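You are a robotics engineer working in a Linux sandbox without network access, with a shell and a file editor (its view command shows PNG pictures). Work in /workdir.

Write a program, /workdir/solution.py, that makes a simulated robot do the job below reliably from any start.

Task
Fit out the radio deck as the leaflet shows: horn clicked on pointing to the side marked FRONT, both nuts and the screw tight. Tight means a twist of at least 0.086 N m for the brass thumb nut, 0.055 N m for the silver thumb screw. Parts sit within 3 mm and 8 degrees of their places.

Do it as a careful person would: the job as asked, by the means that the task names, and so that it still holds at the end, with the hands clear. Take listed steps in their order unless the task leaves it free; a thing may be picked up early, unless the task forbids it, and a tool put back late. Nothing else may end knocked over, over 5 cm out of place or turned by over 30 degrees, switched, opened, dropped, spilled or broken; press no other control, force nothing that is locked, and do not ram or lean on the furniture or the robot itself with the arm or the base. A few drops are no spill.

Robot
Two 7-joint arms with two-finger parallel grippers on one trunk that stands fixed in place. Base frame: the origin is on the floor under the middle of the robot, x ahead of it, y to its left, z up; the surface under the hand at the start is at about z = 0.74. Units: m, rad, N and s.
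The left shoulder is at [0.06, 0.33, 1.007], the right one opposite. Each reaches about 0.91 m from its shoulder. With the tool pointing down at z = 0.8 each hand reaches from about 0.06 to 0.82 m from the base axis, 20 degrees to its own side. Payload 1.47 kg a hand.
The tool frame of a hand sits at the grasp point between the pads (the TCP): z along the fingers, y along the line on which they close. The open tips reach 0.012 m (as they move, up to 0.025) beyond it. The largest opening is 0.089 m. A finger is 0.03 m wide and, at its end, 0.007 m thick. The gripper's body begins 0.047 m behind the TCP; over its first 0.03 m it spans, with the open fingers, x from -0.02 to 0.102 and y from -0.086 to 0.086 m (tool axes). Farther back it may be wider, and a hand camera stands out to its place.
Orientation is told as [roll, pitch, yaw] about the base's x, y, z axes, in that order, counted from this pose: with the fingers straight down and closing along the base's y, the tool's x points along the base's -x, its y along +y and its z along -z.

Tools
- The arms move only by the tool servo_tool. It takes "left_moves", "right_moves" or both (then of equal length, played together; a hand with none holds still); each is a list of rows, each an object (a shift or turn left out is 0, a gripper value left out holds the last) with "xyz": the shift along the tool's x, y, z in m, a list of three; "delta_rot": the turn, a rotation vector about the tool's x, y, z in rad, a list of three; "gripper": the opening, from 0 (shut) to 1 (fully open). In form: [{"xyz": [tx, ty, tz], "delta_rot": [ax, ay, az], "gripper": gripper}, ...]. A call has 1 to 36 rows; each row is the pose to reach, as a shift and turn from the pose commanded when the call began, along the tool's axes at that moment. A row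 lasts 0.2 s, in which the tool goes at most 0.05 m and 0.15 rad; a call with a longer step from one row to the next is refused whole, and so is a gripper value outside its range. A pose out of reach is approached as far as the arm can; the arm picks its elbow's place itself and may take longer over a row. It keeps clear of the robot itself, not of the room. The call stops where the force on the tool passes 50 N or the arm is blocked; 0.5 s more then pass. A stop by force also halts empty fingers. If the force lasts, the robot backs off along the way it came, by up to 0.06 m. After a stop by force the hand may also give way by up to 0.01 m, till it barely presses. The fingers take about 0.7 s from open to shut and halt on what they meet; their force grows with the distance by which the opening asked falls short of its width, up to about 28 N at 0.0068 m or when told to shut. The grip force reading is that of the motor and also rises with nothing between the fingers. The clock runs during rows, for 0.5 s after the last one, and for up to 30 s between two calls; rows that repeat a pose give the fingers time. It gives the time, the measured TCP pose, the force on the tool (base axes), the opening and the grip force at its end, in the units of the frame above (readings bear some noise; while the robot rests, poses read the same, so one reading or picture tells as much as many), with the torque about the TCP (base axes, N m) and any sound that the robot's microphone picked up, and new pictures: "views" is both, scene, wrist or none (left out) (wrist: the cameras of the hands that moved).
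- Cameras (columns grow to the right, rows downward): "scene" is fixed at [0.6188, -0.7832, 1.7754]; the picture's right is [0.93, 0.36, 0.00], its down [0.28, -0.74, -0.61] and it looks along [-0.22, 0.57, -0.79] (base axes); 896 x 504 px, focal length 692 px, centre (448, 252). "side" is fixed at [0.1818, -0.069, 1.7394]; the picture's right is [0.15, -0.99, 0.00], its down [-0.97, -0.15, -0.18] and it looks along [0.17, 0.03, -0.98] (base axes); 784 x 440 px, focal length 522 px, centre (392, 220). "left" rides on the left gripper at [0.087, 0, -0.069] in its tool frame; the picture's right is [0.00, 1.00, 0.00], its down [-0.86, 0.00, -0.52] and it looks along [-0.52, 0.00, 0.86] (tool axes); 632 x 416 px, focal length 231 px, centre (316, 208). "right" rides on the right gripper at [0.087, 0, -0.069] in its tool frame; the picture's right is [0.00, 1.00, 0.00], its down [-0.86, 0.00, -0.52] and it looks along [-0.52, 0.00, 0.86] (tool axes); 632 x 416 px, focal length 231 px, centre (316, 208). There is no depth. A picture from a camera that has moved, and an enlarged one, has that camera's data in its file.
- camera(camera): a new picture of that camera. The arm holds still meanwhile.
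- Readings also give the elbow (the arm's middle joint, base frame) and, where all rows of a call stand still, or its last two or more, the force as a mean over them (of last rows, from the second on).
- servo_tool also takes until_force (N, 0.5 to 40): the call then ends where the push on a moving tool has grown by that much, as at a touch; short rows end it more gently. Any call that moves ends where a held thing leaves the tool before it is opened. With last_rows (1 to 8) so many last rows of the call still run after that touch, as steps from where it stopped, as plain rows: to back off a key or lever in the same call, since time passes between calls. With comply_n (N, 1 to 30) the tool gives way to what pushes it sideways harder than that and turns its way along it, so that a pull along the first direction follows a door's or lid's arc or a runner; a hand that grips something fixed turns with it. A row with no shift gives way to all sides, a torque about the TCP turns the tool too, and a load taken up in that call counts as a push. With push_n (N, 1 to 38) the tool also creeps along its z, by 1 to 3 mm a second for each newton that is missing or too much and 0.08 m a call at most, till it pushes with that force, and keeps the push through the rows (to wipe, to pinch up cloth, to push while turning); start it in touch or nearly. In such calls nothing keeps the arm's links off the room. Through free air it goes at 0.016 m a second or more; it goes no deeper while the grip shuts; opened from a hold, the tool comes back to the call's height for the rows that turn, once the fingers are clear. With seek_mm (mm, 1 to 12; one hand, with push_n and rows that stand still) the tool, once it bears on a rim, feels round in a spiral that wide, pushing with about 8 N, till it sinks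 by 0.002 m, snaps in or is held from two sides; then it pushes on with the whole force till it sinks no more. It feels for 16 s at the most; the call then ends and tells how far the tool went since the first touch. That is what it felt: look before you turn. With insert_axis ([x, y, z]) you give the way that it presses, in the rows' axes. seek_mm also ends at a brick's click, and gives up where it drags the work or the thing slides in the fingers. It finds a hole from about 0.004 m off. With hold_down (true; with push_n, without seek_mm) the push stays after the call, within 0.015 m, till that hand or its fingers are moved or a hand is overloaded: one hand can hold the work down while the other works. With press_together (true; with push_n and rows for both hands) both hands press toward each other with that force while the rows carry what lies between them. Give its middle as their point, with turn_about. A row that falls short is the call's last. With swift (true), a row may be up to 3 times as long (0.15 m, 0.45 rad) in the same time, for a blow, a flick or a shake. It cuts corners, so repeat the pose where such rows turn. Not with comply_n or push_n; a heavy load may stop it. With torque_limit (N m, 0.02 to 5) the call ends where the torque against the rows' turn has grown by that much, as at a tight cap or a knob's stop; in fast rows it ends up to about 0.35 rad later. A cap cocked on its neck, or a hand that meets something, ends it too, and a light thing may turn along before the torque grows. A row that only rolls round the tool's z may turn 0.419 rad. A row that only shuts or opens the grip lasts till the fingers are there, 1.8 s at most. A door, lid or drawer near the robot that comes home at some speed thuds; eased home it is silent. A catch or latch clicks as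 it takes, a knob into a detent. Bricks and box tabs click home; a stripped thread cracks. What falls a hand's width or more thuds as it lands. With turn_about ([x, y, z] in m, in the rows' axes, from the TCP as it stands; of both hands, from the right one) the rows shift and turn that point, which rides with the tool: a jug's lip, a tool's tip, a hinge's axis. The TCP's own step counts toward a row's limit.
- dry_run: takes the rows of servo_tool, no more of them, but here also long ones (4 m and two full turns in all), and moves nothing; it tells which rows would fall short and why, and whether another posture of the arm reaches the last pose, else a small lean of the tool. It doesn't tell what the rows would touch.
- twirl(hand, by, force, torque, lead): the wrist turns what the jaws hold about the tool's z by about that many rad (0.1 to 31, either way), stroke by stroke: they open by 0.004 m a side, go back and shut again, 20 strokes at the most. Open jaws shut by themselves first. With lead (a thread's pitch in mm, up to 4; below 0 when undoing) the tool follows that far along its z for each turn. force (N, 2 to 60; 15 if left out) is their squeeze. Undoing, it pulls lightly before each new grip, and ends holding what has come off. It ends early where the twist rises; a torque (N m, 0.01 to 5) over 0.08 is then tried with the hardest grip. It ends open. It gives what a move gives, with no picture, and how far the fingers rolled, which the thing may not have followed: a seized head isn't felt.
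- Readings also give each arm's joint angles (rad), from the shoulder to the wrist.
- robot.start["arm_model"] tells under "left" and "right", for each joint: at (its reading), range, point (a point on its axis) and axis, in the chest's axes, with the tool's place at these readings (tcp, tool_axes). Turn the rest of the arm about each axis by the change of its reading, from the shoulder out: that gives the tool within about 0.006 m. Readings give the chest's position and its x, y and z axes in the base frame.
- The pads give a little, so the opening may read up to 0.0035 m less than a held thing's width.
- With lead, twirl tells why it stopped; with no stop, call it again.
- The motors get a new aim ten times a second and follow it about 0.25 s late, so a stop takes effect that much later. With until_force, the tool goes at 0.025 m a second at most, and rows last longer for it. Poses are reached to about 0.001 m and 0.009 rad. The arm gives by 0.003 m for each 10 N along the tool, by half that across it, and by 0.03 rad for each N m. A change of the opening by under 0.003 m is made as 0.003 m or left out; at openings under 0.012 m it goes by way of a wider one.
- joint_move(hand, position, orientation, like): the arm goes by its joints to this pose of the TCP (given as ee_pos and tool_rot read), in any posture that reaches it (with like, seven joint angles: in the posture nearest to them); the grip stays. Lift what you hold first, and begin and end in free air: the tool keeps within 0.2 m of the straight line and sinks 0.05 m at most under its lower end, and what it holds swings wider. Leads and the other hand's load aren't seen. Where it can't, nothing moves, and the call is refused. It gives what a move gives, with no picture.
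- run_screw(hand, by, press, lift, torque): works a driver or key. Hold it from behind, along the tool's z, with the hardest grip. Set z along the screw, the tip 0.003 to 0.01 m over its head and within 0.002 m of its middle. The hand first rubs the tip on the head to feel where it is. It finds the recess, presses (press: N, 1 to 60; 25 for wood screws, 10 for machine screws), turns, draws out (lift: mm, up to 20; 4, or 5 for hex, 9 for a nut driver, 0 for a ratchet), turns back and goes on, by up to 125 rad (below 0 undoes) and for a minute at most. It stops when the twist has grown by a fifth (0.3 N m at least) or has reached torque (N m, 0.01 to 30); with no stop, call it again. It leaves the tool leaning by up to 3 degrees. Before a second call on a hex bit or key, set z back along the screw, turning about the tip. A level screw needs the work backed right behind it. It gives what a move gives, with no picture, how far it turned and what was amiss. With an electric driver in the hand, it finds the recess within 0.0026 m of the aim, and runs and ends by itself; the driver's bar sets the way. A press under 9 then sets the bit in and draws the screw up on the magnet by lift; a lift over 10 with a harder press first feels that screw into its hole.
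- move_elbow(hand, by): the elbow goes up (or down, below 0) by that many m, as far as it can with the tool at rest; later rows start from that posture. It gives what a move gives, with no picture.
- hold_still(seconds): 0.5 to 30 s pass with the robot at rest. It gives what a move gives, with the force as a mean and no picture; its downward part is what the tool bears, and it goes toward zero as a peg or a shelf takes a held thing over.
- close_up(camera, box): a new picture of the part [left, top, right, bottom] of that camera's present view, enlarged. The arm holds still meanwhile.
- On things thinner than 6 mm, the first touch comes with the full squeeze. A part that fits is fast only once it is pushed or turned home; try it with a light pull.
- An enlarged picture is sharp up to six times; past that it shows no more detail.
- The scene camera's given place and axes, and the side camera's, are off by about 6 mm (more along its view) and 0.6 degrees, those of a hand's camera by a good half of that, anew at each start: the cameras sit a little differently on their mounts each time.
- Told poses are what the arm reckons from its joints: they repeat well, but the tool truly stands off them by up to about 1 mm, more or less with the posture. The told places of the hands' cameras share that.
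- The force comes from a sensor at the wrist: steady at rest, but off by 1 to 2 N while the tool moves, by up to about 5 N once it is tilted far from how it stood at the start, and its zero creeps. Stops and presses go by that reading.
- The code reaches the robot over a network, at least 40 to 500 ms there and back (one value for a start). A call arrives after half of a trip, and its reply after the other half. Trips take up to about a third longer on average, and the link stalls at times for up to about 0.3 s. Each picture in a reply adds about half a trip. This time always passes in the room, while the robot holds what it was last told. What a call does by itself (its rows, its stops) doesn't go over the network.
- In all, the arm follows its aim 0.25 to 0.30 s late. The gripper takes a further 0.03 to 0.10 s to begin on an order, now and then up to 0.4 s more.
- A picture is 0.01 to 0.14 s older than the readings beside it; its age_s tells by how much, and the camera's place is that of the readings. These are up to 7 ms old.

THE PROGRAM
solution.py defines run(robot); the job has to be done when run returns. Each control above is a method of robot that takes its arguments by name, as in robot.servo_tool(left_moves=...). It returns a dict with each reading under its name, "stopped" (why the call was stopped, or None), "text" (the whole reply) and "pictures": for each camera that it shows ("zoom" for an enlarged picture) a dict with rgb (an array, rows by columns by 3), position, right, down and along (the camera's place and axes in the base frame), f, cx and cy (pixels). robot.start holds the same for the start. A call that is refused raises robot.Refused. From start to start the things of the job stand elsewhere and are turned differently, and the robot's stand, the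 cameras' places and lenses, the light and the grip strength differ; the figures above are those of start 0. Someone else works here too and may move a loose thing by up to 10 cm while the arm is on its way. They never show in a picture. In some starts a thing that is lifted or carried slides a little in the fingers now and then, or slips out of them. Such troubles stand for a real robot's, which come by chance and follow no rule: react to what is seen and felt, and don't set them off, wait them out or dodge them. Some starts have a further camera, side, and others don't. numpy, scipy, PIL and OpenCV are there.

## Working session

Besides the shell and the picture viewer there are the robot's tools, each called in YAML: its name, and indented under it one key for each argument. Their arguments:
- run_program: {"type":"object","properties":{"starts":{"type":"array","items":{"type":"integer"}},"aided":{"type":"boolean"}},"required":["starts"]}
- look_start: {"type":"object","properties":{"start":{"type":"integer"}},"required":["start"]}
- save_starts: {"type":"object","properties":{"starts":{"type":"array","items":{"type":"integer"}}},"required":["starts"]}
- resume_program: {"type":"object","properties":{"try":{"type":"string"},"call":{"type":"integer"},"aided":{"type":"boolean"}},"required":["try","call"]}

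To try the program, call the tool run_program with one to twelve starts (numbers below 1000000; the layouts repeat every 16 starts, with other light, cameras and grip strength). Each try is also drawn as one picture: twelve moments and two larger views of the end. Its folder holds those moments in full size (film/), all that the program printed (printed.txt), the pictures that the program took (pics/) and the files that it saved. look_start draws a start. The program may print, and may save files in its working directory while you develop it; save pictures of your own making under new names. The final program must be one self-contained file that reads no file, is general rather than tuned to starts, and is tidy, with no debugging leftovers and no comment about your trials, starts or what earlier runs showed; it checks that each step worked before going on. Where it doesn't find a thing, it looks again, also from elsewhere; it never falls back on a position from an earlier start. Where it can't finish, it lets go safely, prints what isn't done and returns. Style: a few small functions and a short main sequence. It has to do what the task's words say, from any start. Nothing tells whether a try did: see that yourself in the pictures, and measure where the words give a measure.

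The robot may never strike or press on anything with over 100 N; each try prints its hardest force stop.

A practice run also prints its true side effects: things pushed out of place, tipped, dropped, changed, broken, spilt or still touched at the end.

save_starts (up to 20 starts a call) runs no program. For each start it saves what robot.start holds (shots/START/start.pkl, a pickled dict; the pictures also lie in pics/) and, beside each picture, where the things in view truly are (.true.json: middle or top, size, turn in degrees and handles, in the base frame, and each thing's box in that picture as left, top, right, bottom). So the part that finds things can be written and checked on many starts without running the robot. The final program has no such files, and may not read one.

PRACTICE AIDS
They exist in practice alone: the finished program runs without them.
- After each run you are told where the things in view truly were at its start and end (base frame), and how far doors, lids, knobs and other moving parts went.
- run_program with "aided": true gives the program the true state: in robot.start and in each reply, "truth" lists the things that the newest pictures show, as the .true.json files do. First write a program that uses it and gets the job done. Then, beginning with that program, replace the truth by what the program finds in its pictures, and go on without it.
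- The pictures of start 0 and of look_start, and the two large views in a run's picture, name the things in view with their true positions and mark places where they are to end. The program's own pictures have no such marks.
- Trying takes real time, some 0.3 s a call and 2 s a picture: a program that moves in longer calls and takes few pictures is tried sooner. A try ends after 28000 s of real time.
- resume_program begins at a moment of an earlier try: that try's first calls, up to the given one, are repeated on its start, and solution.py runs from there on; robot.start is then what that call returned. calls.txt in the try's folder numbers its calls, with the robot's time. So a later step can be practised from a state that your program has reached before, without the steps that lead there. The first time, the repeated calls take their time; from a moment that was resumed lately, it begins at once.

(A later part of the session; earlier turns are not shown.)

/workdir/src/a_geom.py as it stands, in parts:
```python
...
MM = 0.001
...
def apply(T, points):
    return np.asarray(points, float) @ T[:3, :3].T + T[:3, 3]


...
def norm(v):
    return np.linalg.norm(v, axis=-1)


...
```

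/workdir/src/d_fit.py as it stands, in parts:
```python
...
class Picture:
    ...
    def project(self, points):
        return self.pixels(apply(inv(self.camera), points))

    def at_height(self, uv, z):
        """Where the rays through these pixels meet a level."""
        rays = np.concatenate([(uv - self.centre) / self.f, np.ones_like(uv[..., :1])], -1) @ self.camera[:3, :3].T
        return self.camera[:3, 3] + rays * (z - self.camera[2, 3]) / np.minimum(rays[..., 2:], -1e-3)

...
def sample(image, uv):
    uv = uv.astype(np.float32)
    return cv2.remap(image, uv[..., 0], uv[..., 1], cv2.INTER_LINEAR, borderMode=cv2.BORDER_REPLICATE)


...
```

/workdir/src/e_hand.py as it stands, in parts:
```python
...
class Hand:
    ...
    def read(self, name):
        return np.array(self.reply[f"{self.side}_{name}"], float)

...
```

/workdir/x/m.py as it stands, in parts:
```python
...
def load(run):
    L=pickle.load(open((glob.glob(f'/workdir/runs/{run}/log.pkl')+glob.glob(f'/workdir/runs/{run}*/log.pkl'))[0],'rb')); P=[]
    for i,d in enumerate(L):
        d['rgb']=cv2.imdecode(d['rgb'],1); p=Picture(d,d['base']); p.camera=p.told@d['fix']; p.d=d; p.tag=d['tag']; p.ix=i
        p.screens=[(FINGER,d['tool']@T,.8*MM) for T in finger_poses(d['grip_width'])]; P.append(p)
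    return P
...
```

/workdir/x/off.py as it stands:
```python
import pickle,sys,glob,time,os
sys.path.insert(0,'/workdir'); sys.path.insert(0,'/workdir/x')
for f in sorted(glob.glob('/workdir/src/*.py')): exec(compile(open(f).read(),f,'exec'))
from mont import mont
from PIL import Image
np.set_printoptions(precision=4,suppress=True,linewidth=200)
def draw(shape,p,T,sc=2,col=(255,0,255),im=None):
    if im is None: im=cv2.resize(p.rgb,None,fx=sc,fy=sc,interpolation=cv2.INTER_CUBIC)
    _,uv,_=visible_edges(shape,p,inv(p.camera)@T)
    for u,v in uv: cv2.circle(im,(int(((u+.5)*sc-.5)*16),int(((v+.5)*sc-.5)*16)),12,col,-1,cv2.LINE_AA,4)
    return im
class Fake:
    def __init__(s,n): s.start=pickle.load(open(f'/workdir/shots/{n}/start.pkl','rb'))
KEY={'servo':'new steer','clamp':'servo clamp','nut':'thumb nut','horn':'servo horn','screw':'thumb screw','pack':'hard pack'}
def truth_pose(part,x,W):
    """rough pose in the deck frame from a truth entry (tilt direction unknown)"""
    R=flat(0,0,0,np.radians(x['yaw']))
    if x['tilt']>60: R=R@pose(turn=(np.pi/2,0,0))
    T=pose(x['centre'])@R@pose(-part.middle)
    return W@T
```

View /workdir/v/a.png

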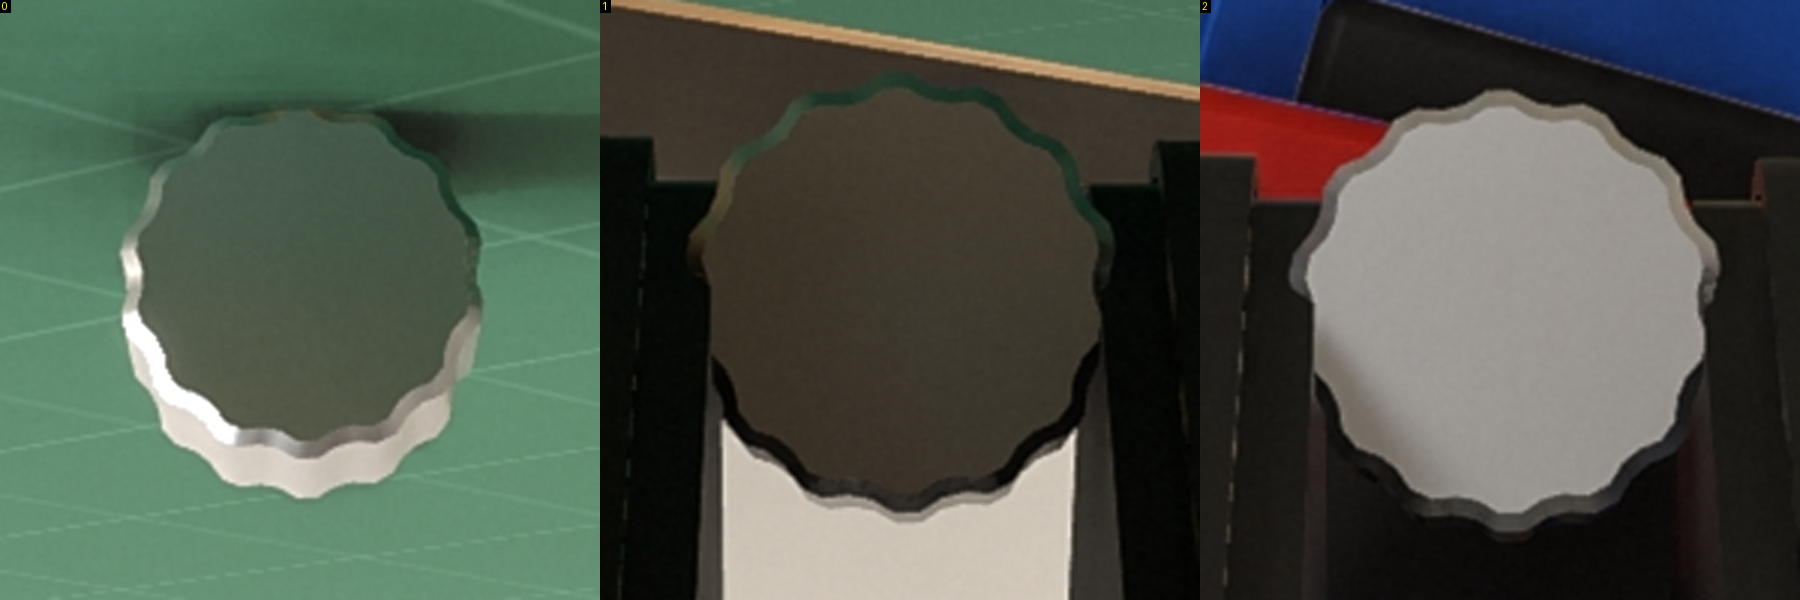

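```bash
cd /workdir; cat > x/t5.py <<'EOF'
exec(open('/workdir/x/m.py').read().split("if __name__")[0])
p=load('026')[13]; f=[f for f in p.d['fits'] if f[0]=='screw']; T=p.camera@max(f,key=lambda f:f[2])[1]
top=p.at_height(p.project(apply(T,(0,0,.0191))),.0828)
a=np.radians(np.arange(0,360,2)); r=np.arange(5,7.5,.02)*MM
pts=top+np.stack([np.outer(np.cos(a),r),np.outer(np.sin(a),r),np.zeros((len(a),len(r)))],-1)
im=sample(p.rgb.astype(np.float32),p.project(pts)); g=norm(np.diff(im,axis=1))
inner=[]
for row in im:
    d=norm(row-row[:10].mean(0)); inner.append(r[np.argmax(d>14)])
inner=np.array(inner)*1e3; print(inner.mean(),np.percentile(inner,[10,50,90]))
Image.fromarray(cv2.resize(im.astype(np.uint8).transpose(1,0,2),None,fx=6,fy=4)).save('/workdir/v/a.png')
EOF
python x/t5.py
```

```text
5.644222222222209 [5.34 5.63 5.98]
```

View /workdir/v/a.png

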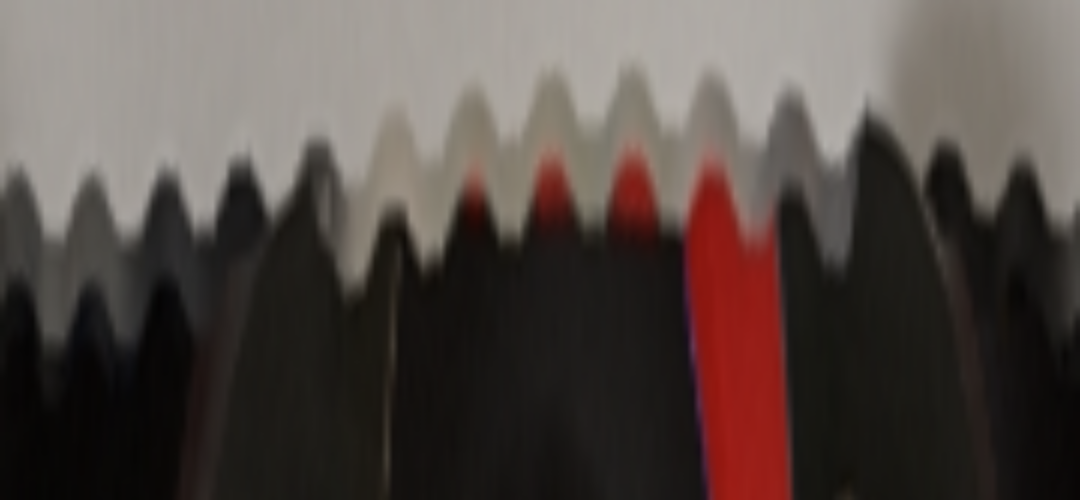

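```bash
cd /workdir; for d in runs/008_* runs/014_* runs/018_* runs/02[3-6]_*; do echo $d $(stat -c %y $d/solution.py | cut -c12-19) $(stat -c %y $d/printed.txt | cut -c12-19) $(stat -c %y $d/film.png | cut -c12-19) first pic $(stat -c %y $(ls -tr $d/pics/*.png | head -1) | cut -c12-19) $(tail -1 $d/calls.txt); done; grep -h "left the tool" runs/*/printed.txt | head -3; grep -h "twirl" runs/01[3-7]*/printed.txt | cut -c1-420 | head -12; nproc; free -g | head -2
```

```text
runs/008_start0 16:29:27 16:34:39 00:00:00 first pic 00:00:00 83 127.6 s close_up
runs/008_start1 16:29:20 16:34:28 00:00:00 first pic 00:00:00 80 125.0 s close_up
runs/008_start10 16:30:39 16:35:33 00:00:00 first pic 00:00:00 82 128.3 s close_up
runs/008_start14 16:30:36 16:35:57 00:00:00 first pic 00:00:00 83 154.5 s close_up
runs/008_start2 16:29:22 16:35:13 00:00:00 first pic 00:00:00 84 147.7 s close_up
runs/008_start5 16:29:20 16:34:58 00:00:00 first pic 00:00:00 83 141.2 s close_up
runs/008_start7 16:30:27 16:35:38 00:00:00 first pic 00:00:00 82 128.7 s close_up
runs/008_start9 16:30:36 16:35:35 00:00:00 first pic 00:00:00 85 129.3 s close_up
runs/014_start0 17:58:03 18:13:37 00:00:00 first pic 00:00:00 244 518.7 s close_up
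runs/018_start0 18:48:34 19:01:48 00:00:00 first pic 00:00:00 413 800.8 s close_up
runs/023_start0 19:39:19 19:41:36 00:00:00 first pic 00:00:00 84 142.4 s close_up
runs/024_start0 19:43:09 19:44:41 00:00:00 first pic 00:00:00 404 765.2 s close_up
runs/025_start0 19:45:40 19:47:05 00:00:00 first pic 00:00:00 404 765.2 s close_up
runs/026_start0 19:52:47 19:54:15 00:00:00 first pic 00:00:00 454 828.6 s close_up
   [265 t685.8] servo_tool stopped=stopped in row 2 (right hand): the held thing left the tool; the commanded pose is now the measured one sound=None
   [266 t686.6] servo_tool stopped=stopped in row 2 (right hand): the held thing left the tool; the commanded pose is now the measured one sound=None
    twirl [205] t 378.6 tool [-13.4  -0.5  78.7] F [-0.1 -0.2  0.2] T [ 0.04 -0.02 -0.01] w 0.0235 fingers rolled: 19.024 | strokes: 7
    twirl [207] t 448.6 tool [-12.3  -0.1  78.3] F [0.  0.2 0. ] T [-0.02  0.   -0.02] w 0.0227 fingers rolled: 18.85 | strokes: 7
    twirl [209] t 467.8 tool [-13.6  -1.4  78.2] F [-0.1  0.   0.2] T [-0.01 -0.02 -0.02] w 0.0227 fingers rolled: 0.017 | strokes: 2 | stopped: the twist at the wrist rose to the torque asked for
    twirl [240] t 517.2 tool [-85.5   1.2  78.7] F [ 0.3  0.2 -0.2] T [-0.02  0.06 -0.03] w 0.0227 fingers rolled: 0.192 | strokes: 2 | stopped: the twist at the wrist rose to the torque asked for
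    twirl [242] t 567.6 tool [-83.9  -1.4  80.7] F [0.5 0.  0.2] T [ 0.02  0.1  -0.02] w 0.0227 fingers rolled: 16.406 | strokes: 7
    twirl [247] t 629.2 tool [-83.4   0.5  80.5] F [0.5 0.1 0. ] T [-0.01  0.1  -0.02] w 0.0227 fingers rolled: 15.359 | strokes: 6
    twirl [252] t 669.9 tool [-84.4   1.3  79.7] F [ 0.1 -0.1  0. ] T [ 0.02  0.02 -0.02] w 0.0227 fingers rolled: 5.219 | strokes: 4 | stopped: the twist at the wrist rose to the torque asked for
2
               total        used        free      shared  buff/cache   available
Mem:               3           0           3           0           0           3
```

```bash
cd /workdir; ls; ls src x runs; wc -l src/*.py x/*.py; cat mk.sh
```

```text
__pycache__
mk.sh
mont.py
pics
runs
shots
show.py
show2.py
solution.py
src
start0
v
x
runs:
002_start2
003_start0
004_start7
005_start15
006_start0
007_start0
007_start4
007_start7
008_start0
008_start1
008_start10
008_start14
008_start2
008_start5
008_start7
008_start9
009_start0
010_start0
011_start0
012_start0
013_start0
014_start0
015_start0
016_start0
017_start0
018_start0
019_start0
020_start0
021_start0
022_start0
023_start0
024_start0
025_start0
026_start0

src:
a_geom.py
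b_shape.py
c_models.py
d_fit.py
e_hand.py
f_plan.py
g_move.py
h_see.py
i_find.py
j_carry.py
k_fit.py

x:
M15.npy
M7.npy
c1.py
c2.py
c3.py
c4.py
c5.py
c6.py
c7.py
c8.py
c9.py
cal7.npy
deck7.pkl
deck7b.pkl
dev.py
devlog.py
e1.py
e2.py
e3.py
e4.py
e5.py
e6.py
e7.py
e8.py
lib0.py
m.py
mount15.npy
off.py
q.py
t1.py
t2.py
t3.py
t4.py
t5.py
tab.py
    79 src/a_geom.py
   104 src/b_shape.py
   132 src/c_models.py
   144 src/d_fit.py
   165 src/e_hand.py
   196 src/f_plan.py
    65 src/g_move.py
    74 src/h_see.py
   165 src/i_find.py
   140 src/j_carry.py
    24 src/k_fit.py
    29 x/c1.py
    27 x/c2.py
    48 x/c3.py
    35 x/c4.py
    36 x/c5.py
    34 x/c6.py
    19 x/c7.py
    14 x/c8.py
    20 x/c9.py
    67 x/dev.py
    86 x/devlog.py
    35 x/e1.py
    29 x/e2.py
    18 x/e3.py
    15 x/e4.py
    16 x/e5.py
    15 x/e6.py
    15 x/e7.py
    11 x/e8.py
    61 x/lib0.py
    26 x/m.py
    20 x/off.py
     9 x/q.py
    25 x/t1.py
    16 x/t2.py
    35 x/t3.py
    21 x/t4.py
    11 x/t5.py
    17 x/tab.py
  2098 total
#!/bin/bash
cd /workdir; cat src/*.py x/devlog.py "$@" > solution.py; python -m py_compile solution.py
```

```bash
cd /workdir; cat src/a_geom.py src/b_shape.py src/c_models.py
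```

```text
"""Fits out the radio deck: servo, clamp, two nuts, horn, screw and pack, in the leaflet's order."""
import cv2
import numpy as np
from scipy import ndimage
from scipy.spatial.transform import Rotation

MM = 0.001
X, Y, UP = np.eye(3)


# ---------------------------------------------------------------- poses (4 x 4 matrices)

def pose(at=(0, 0, 0), turn=(0, 0, 0)):
    T = np.eye(4)
    T[:3, :3] = Rotation.from_rotvec(turn).as_matrix()
    T[:3, 3] = at
    return T


def flat(x, y, z, yaw):
    return pose((x, y, z), (0, 0, yaw))


def inv(T):
    return np.linalg.inv(T)


def apply(T, points):
    return np.asarray(points, float) @ T[:3, :3].T + T[:3, 3]


def dot(a, b):
    return (a * b).sum(-1)


def turn_of(T):
    return Rotation.from_matrix(T[:3, :3]).as_rotvec()


def yaw_of(T):
    return np.arctan2(T[1, 0] - T[0, 1], T[0, 0] + T[1, 1])


def angle(a, b):
    return np.arccos(np.clip(dot(a, b), -1, 1))


def swing(a, b):
    """The rotation vector that takes direction a to direction b by the nearest way."""
    axis = np.cross(a, b)
    return angle(a, b) * unit(axis if norm(axis) > 1e-9 else np.cross(a, np.roll(a, 1)))


def wrap(a):
    return (a + np.pi) % (2 * np.pi) - np.pi


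def norm(v):
    return np.linalg.norm(v, axis=-1)


def unit(v):
    return v / (norm(v)[..., None] + 1e-12)


def raised(T, by):
    return pose(by * UP) @ T


def turned(T, turn, about):
    """T turned by a rotation vector of the base frame about a point."""
    return pose(about, turn) @ pose(-np.asarray(about)) @ T


def between(a, b, step):
    """Poses from a (left out) to b by the nearest way, at most step apart."""
    by = inv(a) @ b
    n = int(max(norm(by[:3, 3]) / step, norm(turn_of(by)) / 0.13)) + 1
    return [a @ pose(t * by[:3, 3], t * turn_of(by)) for t in np.arange(1, n + 1) / n]


# ---------------------------------------------------------------- shapes (drawn in mm)

class Shape:
    """Edges and coloured marks to look for in pictures, and the convex solids that can hide them."""

    def __init__(self, spacing):
        self.spacing = spacing
        self.points, self.tangents = np.zeros((0, 3)), np.zeros((0, 3))
        self.solids, self.rounds, self.marks = [], [], {}

    def add(self, points, tangents):
        self.points = np.vstack([self.points, points * MM])
        self.tangents = np.vstack([self.tangents, tangents])

    def mark(self, colour, *groups):
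        self.marks[colour] = np.vstack(groups) * MM

    def count(self, length, least):
        return max(least, int(length / self.spacing))

    def line(self, a, b):
        a, b = np.array(a, float), np.array(b, float)
        n = self.count(norm(b - a), 1)
        self.add(a + np.outer((np.arange(n) + 1) / (n + 1), b - a), np.tile(unit(b - a), (n, 1)))

    def path(self, corners, z):
        for a, b in zip(corners[:-1], corners[1:]):
            self.line((*a, z), (*b, z))

    def outline(self, corners, z):
        self.path([*corners, corners[0]], z)

    def ring(self, x, y, r, z):
        count = self.count(2 * np.pi * r, 16)
        self.add(circle(x, y, r, z, count), np.cross(UP, circle(0, 0, 1, 0, count)))

    def solid(self, corners, z0, z1):
        sides = unit(np.roll(corners, -1, 0) - corners)
        out = np.c_[sides[:, 1], -sides[:, 0]]
        planes = np.c_[out, 0 * out[:, 0], (out * corners).sum(1) * MM]
        self.solids.append(np.vstack([planes, [0, 0, 1, z1 * MM], [0, 0, -1, -z0 * MM]]))

    def prism(self, corners, z0, z1, foot=True):
        corners = np.array(corners, float)
        self.solid(corners, z0, z1)
        self.outline(corners, z1)
        if foot:
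            self.outline(corners, z0)
        for c in corners:
            self.line((*c, z0), (*c, z1))

    def box(self, x0, x1, y0, y1, z0, z1, foot=True):
        self.prism(rectangle(x0, x1, y0, y1), z0, z1, foot)

    def cylinder(self, x, y, r, z0, z1, foot=True, top=True):
        self.solid(circle(x, y, r, 0, 20)[:, :2], z0, z1)
        self.rounds.append((x * MM, y * MM, r * MM, np.linspace(z0, z1, self.count(z1 - z0, 2) + 2)[1:-1] * MM))
        for z in [z0] * foot + [z1] * top:
            self.ring(x, y, r, z)

    def edges(self, eye):
        """All edge points and their directions, with the contours of round parts as seen from eye."""
        points, tangents = [self.points], [self.tangents]
        for x, y, r, zs in self.rounds:
            away = np.arctan2(eye[1] - y, eye[0] - x)
            half = np.arccos(min(1.0, r / np.hypot(eye[1] - y, eye[0] - x)))
            for a in (away - half, away + half):
                points.append(np.c_[x + r * np.cos(a) + 0 * zs, y + r * np.sin(a) + 0 * zs, zs])
                tangents.append(np.tile(UP, (len(zs), 1)))
        return np.vstack(points), np.vstack(tangents)

    def depth(self, eye, points, grow=-0.06 * MM):
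        """How far along the way from each point to eye (0 to 1) the last solid is left; 0 if none is met."""
        depth = np.zeros(len(points))
        for planes in self.solids:
            gap = planes[:, 3] + grow - points @ planes[:, :3].T
            rate = (eye - points) @ planes[:, :3].T
            t = gap / np.where(abs(rate) < 1e-12, 1e-12, rate)
            enter = np.where(rate <= -1e-12, t, 0).max(1).clip(0)
            leave = np.where(rate > -1e-12, t, 1).min(1)
            depth = np.maximum(depth, leave * (enter < leave))
        return depth


def circle(x, y, r, z, count=12):
    a = np.linspace(0, 2 * np.pi, count, endpoint=False)
    return np.c_[x + r * np.cos(a), y + r * np.sin(a), z + 0 * a]


def grid(xs, ys, zs):
    return np.stack(np.meshgrid(xs, ys, zs), -1).reshape(-1, 3)


def rectangle(x0, x1, y0, y1):
    return np.array([(x0, y0), (x1, y0), (x1, y1), (x0, y1)], float)


def rounded(half, y0, y1, r=3.0):
    a = np.radians([0, 30, 60, 90])
    arc = r * np.c_[np.cos(a), np.sin(a)]
    return np.vstack([(half - r, y0 + r) + arc[:, ::-1] * (1, -1), (half - r, y1 - r) + arc,
                      (r - half, y1 - r) + arc[:, ::-1] * (-1, 1), (r - half, y0 + r) - arc])


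def deck_shape():
    """x runs from the servo's well to the tray; FRONT is on the side of -y."""
    s = Shape(1.3)
    s.box(-100, 100, -40, 40, 2, 11.1, foot=False)
    s.box(-96.1, 93.5, -29.9, 29.9, 11.1, 14.3, foot=False)
    s.outline(rectangle(-70.7, -25.7, -39.7, -30.7), 11.2)
    s.box(-9.05, -6.65, -26.7, 26.7, 14.3, 28.5, foot=False)
    s.box(94.1, 95.9, -26.7, 26.7, 14.3, 28.5, foot=False)
    for d in (-1, 1):
        s.box(*sorted((-48 + d * 21.1, -48 + d * 28.4)), -13.55, 13.55, 14.3, 42, foot=False)
        s.box(*sorted((-48 + d * 28.4, -48 + d * 41.15)), -13.55, 13.55, 14.3, 44.2, foot=False)
        s.box(-69.1, -26.9, *sorted((d * 11.85, d * 13.55)), 14.3, 30, foot=False)
        s.box(-9.05, 95.9, *sorted((d * 24.3, d * 26.7)), 14.3, 28.5, foot=False)
        s.cylinder(-48 + d * 35, 0, 2.08, 44.2, 55, foot=False, top=False)
        s.ring(-91.3, d * 26.1, 0.95, 16.5)
        s.ring(-17.9, d * 26.1, 0.95, 16.5)
    return s


def servo_shape():
    s = Shape(0.9)
    s.box(-20.1, 20.1, -9.85, 9.85, 0.3, 37.5)
    s.cylinder(-10, 0, 6.9, 37.5, 39.4, foot=False)
    s.cylinder(-10, 0, 2.8, 39.4, 44.2, foot=False)
    s.ring(-10, 0, 1.3, 44.2)
    s.solid(circle(0, 0, 3.2, 0)[:, :2], 37.5, 44.2)  # the fingers must keep out of here
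    s.outline(rectangle(-20.1, 20.1, -9.85, 9.85), 6.7)
    s.outline(rectangle(-20.1, 20.1, -9.85, 9.85), 24.8)
    for d in (-1, 1):
        s.box(*sorted((d * 20.1, d * 27.35)), -9.3, 9.3, 26.3, 28.5)
        s.ring(d * 24.07, -5, 2.25, 28.7)
        s.ring(d * 24.07, 5, 2.25, 28.7)
    s.mark("grey", grid([0, 8, 16], [-6, 0, 6], [0.3, 37.5]), grid([-14, 0, 14], [-9.85, 9.85], [31, 35]))
    s.mark("yellow", circle(-10, 0, 2.1, 44.2), circle(-10, 0, 2.8, 42))
    return s


def clamp_shape():
    s = Shape(1.0)
    for d in (-1, 1):
        s.solid(rectangle(*sorted((d * 20.9, d * 42.1)), -15, 15), 0.15, 4.85)
        s.solid(rectangle(-42.1, 42.1, *sorted((d * 10.57, d * 15))), 0.15, 4.85)
        for z in (0.15, 4.85):
            s.ring(d * 35.1, 0, 2.58, z)
    for z in (0.15, 4.85):
        s.outline(rectangle(-42.1, 42.1, -15, 15), z)
        s.outline(rectangle(-20.9, 20.9, -10.57, 10.57), z)
    s.mark("blue", grid([-38, -27, 27, 38], [-10, 10], [0.15, 4.85]), grid([-10, 10], [-12.8, 12.8], [0.15, 4.85]))
    return s


def nut_shape():
    s = Shape(0.5)
    s.cylinder(0, 0, 7.02, 0, 9)
    s.ring(0, 0, 2.17, 0)
    s.ring(0, 0, 2.17, 9)
    s.mark("yellow", circle(0, 0, 4.6, 0), circle(0, 0, 4.6, 9), circle(0, 0, 7.02, 4.5))
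    return s


def horn_shape():
    s = Shape(0.6)
    s.cylinder(0, 0, 7.05, 0.2, 7.5)
    s.prism([(-3.5, -28.8), (3.5, -28.8), (5.28, -3), (-5.28, -3)], 2.4, 7.3)
    s.ring(0, 0, 1.62, 7.5)
    s.ring(0, -19.04, 1.45, 7.3)
    s.ring(0, -24.57, 1.45, 7.3)
    s.mark("red", circle(0, 0, 5.3, 7.5), circle(0, 0, 7.05, 4), grid([-2.7, 2.7], [-10, -15, -22], [2.4, 7.3]))
    return s


def screw_shape():
    s = Shape(0.45)
    s.cylinder(0, 0, 6.3, 10.7, 19.1)
    s.cylinder(0, 0, 3.5, 7.5, 10.7, top=False)
    s.cylinder(0, 0, 1.2, 0.2, 7.5, top=False)
    s.mark("grey", circle(0, 0, 4.5, 19.1), circle(0, 0, 4.9, 10.7), circle(0, 0, 6.3, 15), circle(0, 0, 1.2, 3, 6))
    return s


def pack_shape():
    s = Shape(1.3)
    s.box(-47.8, 47.8, -23.35, 23.35, 0.3, 24.5)
    s.line((-47.8, 9, 24.5), (47.8, 9, 24.5))
    s.ring(42.1, 1.8, 2.7, 24.5)
    s.ring(42.1, -13.3, 2.7, 24.5)
    along = [-40, -30, -10, 10, 30, 40]
    s.mark("yellow", grid(along, [11.5, 21], [24.5]), grid(along, [-15, 0, 15], [0.3]), grid(along, [-23.35, 23.35], [12]))
    s.mark("grey", grid(along[:-1], [-20, -12, 5], [24.5]))
    return s


def finger_shape():
    """x across the finger, y up from its tip, z outward from the face of its pad."""
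    s = Shape(0.7)
    pad, plate = rounded(14.6, 1.25, 36), rounded(15.6, 0, 38)
    s.solid(pad, 0.2, 2.3)
    s.solid(plate, 2.3, 7.3)
    s.solid(rounded(8.2, 6, 50), 7.3, 14)
    for corners, z in ((pad, 0.2), (plate, 7.3)):
        s.path([(-corners[3, 0], 27), *corners[12:], *corners[:4], (corners[3, 0], 27)], z)
    s.line((14.7, 0.9, 2.3), (14.7, 0.9, 7.3))
    return s


def tip_reach(width):
    """How far the finger tips lie beyond the TCP at an opening; they swing on links of 55 mm."""
    return np.sqrt(0.055 ** 2 - (width / 2 - 0.0089) ** 2) - 0.0304


def finger_poses(width):
    return [flat(0, 0, 0, side) @ pose((0, width / 2, tip_reach(width)), (-np.pi / 2, 0, 0)) for side in (0, np.pi)]


def board_shape():
    """The board under the deck, with the rests of the clamp and the horn, and the screw's holder."""
    s = Shape(5.0)
    s.box(-301, 301, -111, 111, -10, 0)
    s.box(-246.5, -240.5, 22.5, 68.5, 0, 8)
    s.box(-192, -186, 22.5, 68.5, 0, 8)
    s.box(-141, -129, 36.5, 42.5, 0, 2.5)
    s.cylinder(-135, 62, 2.5, 0, 3)
    s.box(138, 142, -52, -48, 0, 1.5)
    for side in (-1, 1):
        s.box(*sorted((140 + 2.4 * side, 140 + 6 * side)), -55, -45, 0, 9)
        s.box(135, 145, *sorted((2.4 * side - 50, 6 * side - 50)), 0, 9)
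    return s


DECK, BOARD, FINGER = deck_shape(), board_shape(), finger_shape()
```

```bash
cd /workdir; cat src/d_fit.py src/e_hand.py
```

```text
# ---------------------------------------------------------------- pictures and edge fitting

class Picture:
    """An image with its lens and the pose of its camera (x right, y down, z along the view)."""

    def __init__(self, data, frame=np.eye(4)):
        self.rgb = np.asarray(data["rgb"])
        self.f, self.centre = data["f"], np.array([data["cx"], data["cy"]]) - 0.5
        self.size = np.array(self.rgb.shape[1::-1])
        self.told = pose(data["position"])
        axes = np.array([data["right"], data["down"], data["along"]]).T
        self.told[:3, :3] = Rotation.from_matrix(axes).as_matrix()
        self.camera = self.told = frame @ self.told
        self.screens, self.fields = [], {}
        self.smooth = cv2.GaussianBlur(self.rgb.astype(np.float32), (0, 0), 0.9)

    def pixels(self, local):
        return self.f * local[..., :2] / np.maximum(local[..., 2:], 1e-3) + self.centre

    def project(self, points):
        return self.pixels(apply(inv(self.camera), points))

    def at_height(self, uv, z):
        """Where the rays through these pixels meet a level."""
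        rays = np.concatenate([(uv - self.centre) / self.f, np.ones_like(uv[..., :1])], -1) @ self.camera[:3, :3].T
        return self.camera[:3, 3] + rays * (z - self.camera[2, 3]) / np.minimum(rays[..., 2:], -1e-3)

    def inside(self, uv, margin=3):
        return ((uv > margin) & (uv < self.size - 1 - margin)).all(-1)

    def screened(self, points):
        """Which points are covered by the hand or by another known thing."""
        hidden = np.zeros(len(points), bool)
        for shape, T, grow in self.screens:
            hidden |= shape.depth(apply(inv(T), self.camera[:3, 3]), apply(inv(T), points), grow) > 0
        return hidden


def sample(image, uv):
    uv = uv.astype(np.float32)
    return cv2.remap(image, uv[..., 0], uv[..., 1], cv2.INTER_LINEAR, borderMode=cv2.BORDER_REPLICATE)


def visible_edges(shape, picture, seen):
    """The shape's edge points in view, none twice in a place, with their pixels and normals; seen is its pose in the camera."""
    eye = inv(seen)[:3, 3]
    points, tangents = shape.edges(eye)
    uv = picture.pixels(apply(seen, points))
    along = picture.pixels(apply(seen, points + 0.1 * MM * tangents)) - uv
    keep = picture.inside(uv) & (norm(along) > 0.03 * MM * picture.f / norm(eye))
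    keep[keep] = (shape.depth(eye, points[keep]) == 0) & ~picture.screened(apply(picture.camera @ seen, points[keep]))
    cells = np.floor(uv[keep] * norm(eye) / (0.8 * shape.spacing * MM * picture.f)) @ (1, 4096)
    keep = np.flatnonzero(keep)[np.sort(np.unique(cells, return_index=True)[1])]
    return points[keep], uv[keep], unit(along[keep])[:, ::-1] * (1, -1)


def nearest_edges(picture, uv, normals, reach):
    """The offset along each normal (pixels) of the likeliest edge within reach, and its contrast."""
    step = max(0.5, reach / 12)
    offsets = np.arange(-np.ceil(reach / step) - 2, np.ceil(reach / step) + 3) * step
    across = uv[:, None] + offsets[:, None] * normals[:, None]
    side = (normals[:, ::-1] * (1, -1))[:, None] * max(1.5, step)
    profile = sum(sample(picture.smooth, across + k * side) for k in (-1, 0, 1)) / 3
    slope = norm(profile[:, 2:] - profile[:, :-2]) / (2 * min(step, 1.0))
    before, peak, after = slope[:, :-2], slope[:, 1:-1], slope[:, 2:]
    worth = np.sqrt(peak) * np.exp(-0.7 * (offsets[2:-2] / reach) ** 2) * (peak >= before) * (peak > after)
    best = np.arange(len(uv)), worth.argmax(1)
    bend = np.minimum(before[best] - 2 * peak[best] + after[best], -1e-6)
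    fine = np.clip(0.5 * (before[best] - after[best]) / bend, -0.5, 0.5)
    return offsets[2:-2][best[1]] + fine * step, peak[best] * (worth[best] > 0)


def edge_field(smooth, blur):
    """Per pixel, the direction of the edge as (cos, sin) of its doubled angle, faded where it is weak."""
    gx, gy = (cv2.Sobel(smooth, cv2.CV_32F, dx, 1 - dx, scale=1 / 8) for dx in (1, 0))
    xx, yy, xy = (gx * gx).sum(2), (gy * gy).sum(2), (gx * gy).sum(2)
    return cv2.GaussianBlur(np.dstack([xx - yy, 2 * xy]) / (xx + yy + 25)[..., None], (0, 0), blur)


def doubled(normals):
    return np.c_[normals[:, 0] ** 2 - normals[:, 1] ** 2, 2 * normals[:, 0] * normals[:, 1]]


def best_slide(picture, uv, normals, reach):
    """The shift, up to reach pixels, that lays most of the points on edges of their direction, and its score."""
    step = 2 ** max(0, int(np.log2(reach / 8)))
    if step not in picture.fields:
        picture.fields[step] = edge_field(picture.smooth, 0.7 * step)
    ticks = np.arange(-int(reach / step), int(reach / step) + 1) * step
    shifts = np.stack(np.meshgrid(ticks, ticks), -1).reshape(-1, 2)
    some = slice(None, None, 1 + len(uv) // 400)
    score = (sample(picture.fields[step], uv[some] + shifts[:, None]) * doubled(normals[some])).sum(2).mean(1)
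    return shifts[score.argmax()], score.max() * len(uv)


def fit_edges(views, seen_at, spread, slides, reaches=(1.5, 1.5, 1.0, 1.0, 0.7, 0.5, 0.4)):
    """Finds the unknowns x (zero at first, give or take spread) that lay shapes' edges on pictures.

    views are pairs of shape and picture, and seen_at(x) gives each shape's pose in its camera. The shapes are
    first slid whole by up to slides, then each edge point looks for its edge within reaches (all in mm).
    Also returns, for each edge point in view, whether it was found.
    """
    spread = np.array(spread, float)
    x = np.zeros(len(spread))
    for stage, reach in enumerate([*slides, *reaches]):
        poses = seen_at(x)
        nudged = [seen_at(x + 1e-6 * e) for e in np.eye(len(x))]
        rows, misses, weights, found = [], [], [], []
        for k, (shape, picture) in enumerate(views):
            points, uv, normals = visible_edges(shape, picture, poses[k])
            if len(points) < 5:
                continue
            scale = picture.f * MM / np.median(apply(poses[k], points)[:, 2])
            if stage < len(slides):
                offset = normals @ best_slide(picture, uv, normals, reach * scale)[0]
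                contrast = np.full(len(uv), 9.0)
            else:
                offset, contrast = nearest_edges(picture, uv, normals, max(1.5, reach * scale))
            rows.append(np.array([((picture.pixels(apply(n[k], points)) - uv) * normals).sum(1)
                                  for n in nudged]).T / (1e-6 * scale))
            misses.append(offset / scale)
            weights.append(contrast ** 2 / (contrast ** 2 + 9) * min(1.0, scale / 4) ** 2)
            found.append((contrast > 2) & (abs(offset) < max(0.9, 0.3 * scale)))
        if not rows:
            return x, np.zeros(1, bool)
        J, miss, weight = np.vstack(rows), np.concatenate(misses), np.concatenate(weights)
        dx = np.zeros(len(x))
        for _ in range(6):
            w = weight / (1 + ((miss - J @ dx) / (0.3 * reach)) ** 2) / max(0.6, reach) ** 2
            dx = np.linalg.solve((J.T * w) @ J + np.diag(spread ** -2), (J.T * w) @ miss - x / spread ** 2)
        x = x + dx
    return x, np.concatenate(found)


def fit_pose(shape, picture, guess, spread, slides, axes=np.eye(3), **options):
    """A shape's pose near a guess, and which of its edges were found; spread is along and about the axes."""
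    middle = apply(guess, shape.points.mean(0))

    def moved(x):
        return pose(axes @ x[:3]) @ turned(guess, axes @ x[3:], middle)
    x, found = fit_edges([(shape, picture)], lambda x: [inv(picture.camera) @ moved(x)], spread, slides, **options)
    return moved(x), found


# ---------------------------------------------------------------- one arm with its gripper and camera

FULL_OPENING = 0.0887
GIVE = 0.0005  # m for each N of push
DOWN = pose(turn=(0, np.pi, 0))
UPPER_ARM, FOREARM, WRIST_OFFSET, WRIST_TO_TCP = 0.2977, 0.3511, 0.076, 0.247


class Trouble(Exception):
    """A step did not work; the message says what was seen or felt."""


class Hand:
    """Its poses are in the world, which is the deck's frame once the deck is found; base is the robot's pose there."""

    def __init__(self, robot, side):
        self.robot, self.side, self.reply = robot, side, robot.start
        self.sign = 1 if side == "left" else -1
        self.base, self.fix, self.drift = np.eye(4), np.eye(4), np.zeros(3)
        self.root = np.add(robot.start["chest position"], robot.start["arm_model"][side]["point"][0])
        self.tool = self.read_pose()
        picture = Picture(robot.start["pictures"][side])
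        self.lens = picture.f, picture.centre, picture.size
        self.mount = inv(self.tool) @ picture.told
        self.parked, self.opening = False, FULL_OPENING

    def read(self, name):
        return np.array(self.reply[f"{self.side}_{name}"], float)

    def read_pose(self):
        turn = Rotation.from_euler("xyz", self.read("tool_rot")).as_rotvec()
        return self.base @ pose(self.read("ee_pos") + self.drift, turn) @ DOWN

    @property
    def width(self):
        return float(self.read("grip_width"))

    @property
    def shoulder(self):
        return apply(self.base, self.root)

    def anchor(self, deck):
        """Moves the world's origin to where this hand's camera saw the deck."""
        self.base, self.tool = inv(deck) @ self.base, inv(deck) @ self.tool

    def posture(self, at, axis):
        """With the elbow up: the span from shoulder to wrist, the wrist's bend, and where its roll is zero."""
        top = at - WRIST_TO_TCP * axis - self.shoulder
        forearm = unit(top)
        for _ in range(4):
            zero = unit(forearm - dot(forearm, axis)[..., None] * axis)
            wrist = top - WRIST_OFFSET * zero
            span, out = norm(wrist), unit(wrist)
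            cosine = (FOREARM ** 2 + span ** 2 - UPPER_ARM ** 2) / (2 * FOREARM * span)
            droop = 0.22 + np.arccos(np.clip(cosine, -1, 1))[..., None]
            forearm = np.cos(droop) * out - np.sin(droop) * unit(UP - out[..., 2:] * out)
        return span, angle(forearm, axis), zero

    def roll(self, T):
        zero = self.posture(T[..., :3, 3], T[..., :3, 2])[2]
        return np.arctan2(dot(T[..., :3, 1], zero), dot(T[..., :3, 0], zero))

    def rolled(self, at, axis, roll):
        """The tool pose at a place, pointing along axis, with the last joint at about that angle."""
        zero = self.posture(at, axis)[2]
        x = np.cos(roll) * zero - np.sin(roll) * np.cross(axis, zero)
        T = pose(at)
        T[:3, :3] = np.c_[x, np.cross(axis, x), axis]
        return T

    def present_roll(self):
        joint = self.sign * self.read("joint angles")[6]
        return joint + wrap(self.roll(self.tool) - joint)

    def strain(self, T):
        """How awkward tool poses are for this arm; infinite where they are out of reach."""
        span, bend, _ = self.posture(T[..., :3, 3], T[..., :3, 2])
        roll = abs(self.roll(T))
        across = -self.sign * apply(inv(self.base), T[..., :3, 3] - WRIST_TO_TCP * T[..., :3, 2])[..., 1]
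        beyond = np.maximum(0, [40 * (span - 0.615), 4 * (0.28 - span), 2 * (roll - 2.3), 2 * (0.8 - bend),
                                2 * (bend - 2.0), 3 * across]).sum(0)
        within = (0.2 < span) & (span < 0.641) & (0.5 < bend) & (bend < 2.5) & (roll < 2.8) & (across < 0.25)
        return np.where(within, 0.5 * span + 0.02 * roll + beyond, np.inf)

    def call(self, control, **arguments):
        """Any control other than rows that moves this arm."""
        self.reply = getattr(self.robot, control)(hand=self.side, **arguments)
        self.tool = self.read_pose()
        return self.reply

    def is_at(self, T):
        told = self.read_pose()
        return norm(T[:3, 3] - told[:3, 3]) < 3.5 * MM and norm(turn_of(inv(T) @ told)) < 0.03

    def raise_elbow(self):
        """The elbow wanders sideways on long moves; it goes back up once it leans over."""
        out = unit(self.tool[:3, 3] - WRIST_TO_TCP * self.tool[:3, 2] - self.shoulder)
        elbow = apply(self.base, self.read("elbow")) - self.shoulder
        if abs(elbow @ unit(np.cross(out, UP))) > 0.07:
            self.call("move_elbow", by=0.3)

    def follow(self, poses, opening=None, **options):
        """Goes through tool poses, one to a row. Tells whether it got through without a stop."""
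        for first in range(0, len(poses), 36):
            steps = [inv(self.tool) @ T for T in poses[first:first + 36]]
            rows = [{"xyz": T[:3, 3].tolist(), "delta_rot": turn_of(T).tolist()} for T in steps]
            if opening is not None:
                self.opening = min(opening, FULL_OPENING)
                rows[0]["gripper"] = float(self.opening / FULL_OPENING)
            self.reply = self.robot.servo_tool(**{f"{self.side}_moves": rows}, **options)
            aim = poses[first + len(steps) - 1]
            there = self.is_at(aim) and not self.reply["stopped"] and "push_n" not in options
            self.tool = aim if there else self.read_pose()
            if self.reply["stopped"]:
                return False
        return True

    def leg(self, goal):
        """Poses from here to goal, straight on and with the last joint kept within its range."""
        a, first, last = self.tool, self.present_roll(), self.roll(goal)
        shift, lean = goal[:3, 3] - a[:3, 3], goal[:3, 2] - a[:3, 2]
        n = int(max(norm(shift) / 0.02, abs(last - first) / 0.09, norm(lean) / 0.05)) + 1
        return [self.rolled(a[:3, 3] + t * shift, unit(a[:3, 2] + t * lean), first + t * (last - first))
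                for t in np.arange(n + 1) / n]

    def straight(self, goal, step=0.02, **options):
        return self.follow(between(self.tool, goal, step), **options)

    def press(self, force, rows=10, **feel):
        """Pushes straight down with a force, then takes the strain off the arm again."""
        if self.follow([self.tool] * rows, push_n=force, insert_axis=(-self.tool[2, :3]).tolist(), **feel):
            text = self.reply["text"]
            self.follow([raised(self.tool, GIVE * force)] * 2)
            self.tool = self.read_pose()
            return text
        return self.reply["text"]

    def twist(self, by, opening, **options):
        """Sets the fingers, then turns the last joint alone."""
        turns = np.linspace(0, by, int(abs(by) / 0.2) + 2)
        return self.follow([self.tool @ flat(0, 0, 0, a) for a in turns], opening, **options)

    def grip(self, opening):
        self.follow([self.tool] * 3, opening=opening)

    def picture(self, point=None, radius=None):
        """The camera's whole view, or a close-up of a ball round a point. It also tells the tool's exact pose."""
        if point is None:
            data = self.robot.camera(camera=self.side)["pictures"][self.side]
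        else:
            f, centre, size = self.lens
            local = apply(inv(self.tool @ self.mount @ self.fix), point)
            depth = max(local[2], 0.03)
            half = size / 2 * np.clip(2 * f * radius * norm(local) / depth ** 2 / size[1], 1 / 6, 1)
            middle = np.clip(f * local[:2] / depth + centre, half, size - half)
            box = np.r_[middle - half, middle + half].round().astype(int).tolist()
            data = self.robot.close_up(camera=self.side, box=box)["pictures"]["zoom"]
        picture = Picture(data, self.base)
        self.tool = picture.told @ inv(self.mount)
        self.drift = apply(inv(self.base), self.tool[:3, 3]) - self.read("ee_pos")
        picture.camera = picture.told @ self.fix
        picture.screens = [(FINGER, self.tool @ T, 0.8 * MM) for T in finger_poses(self.width)]
        return picture
```

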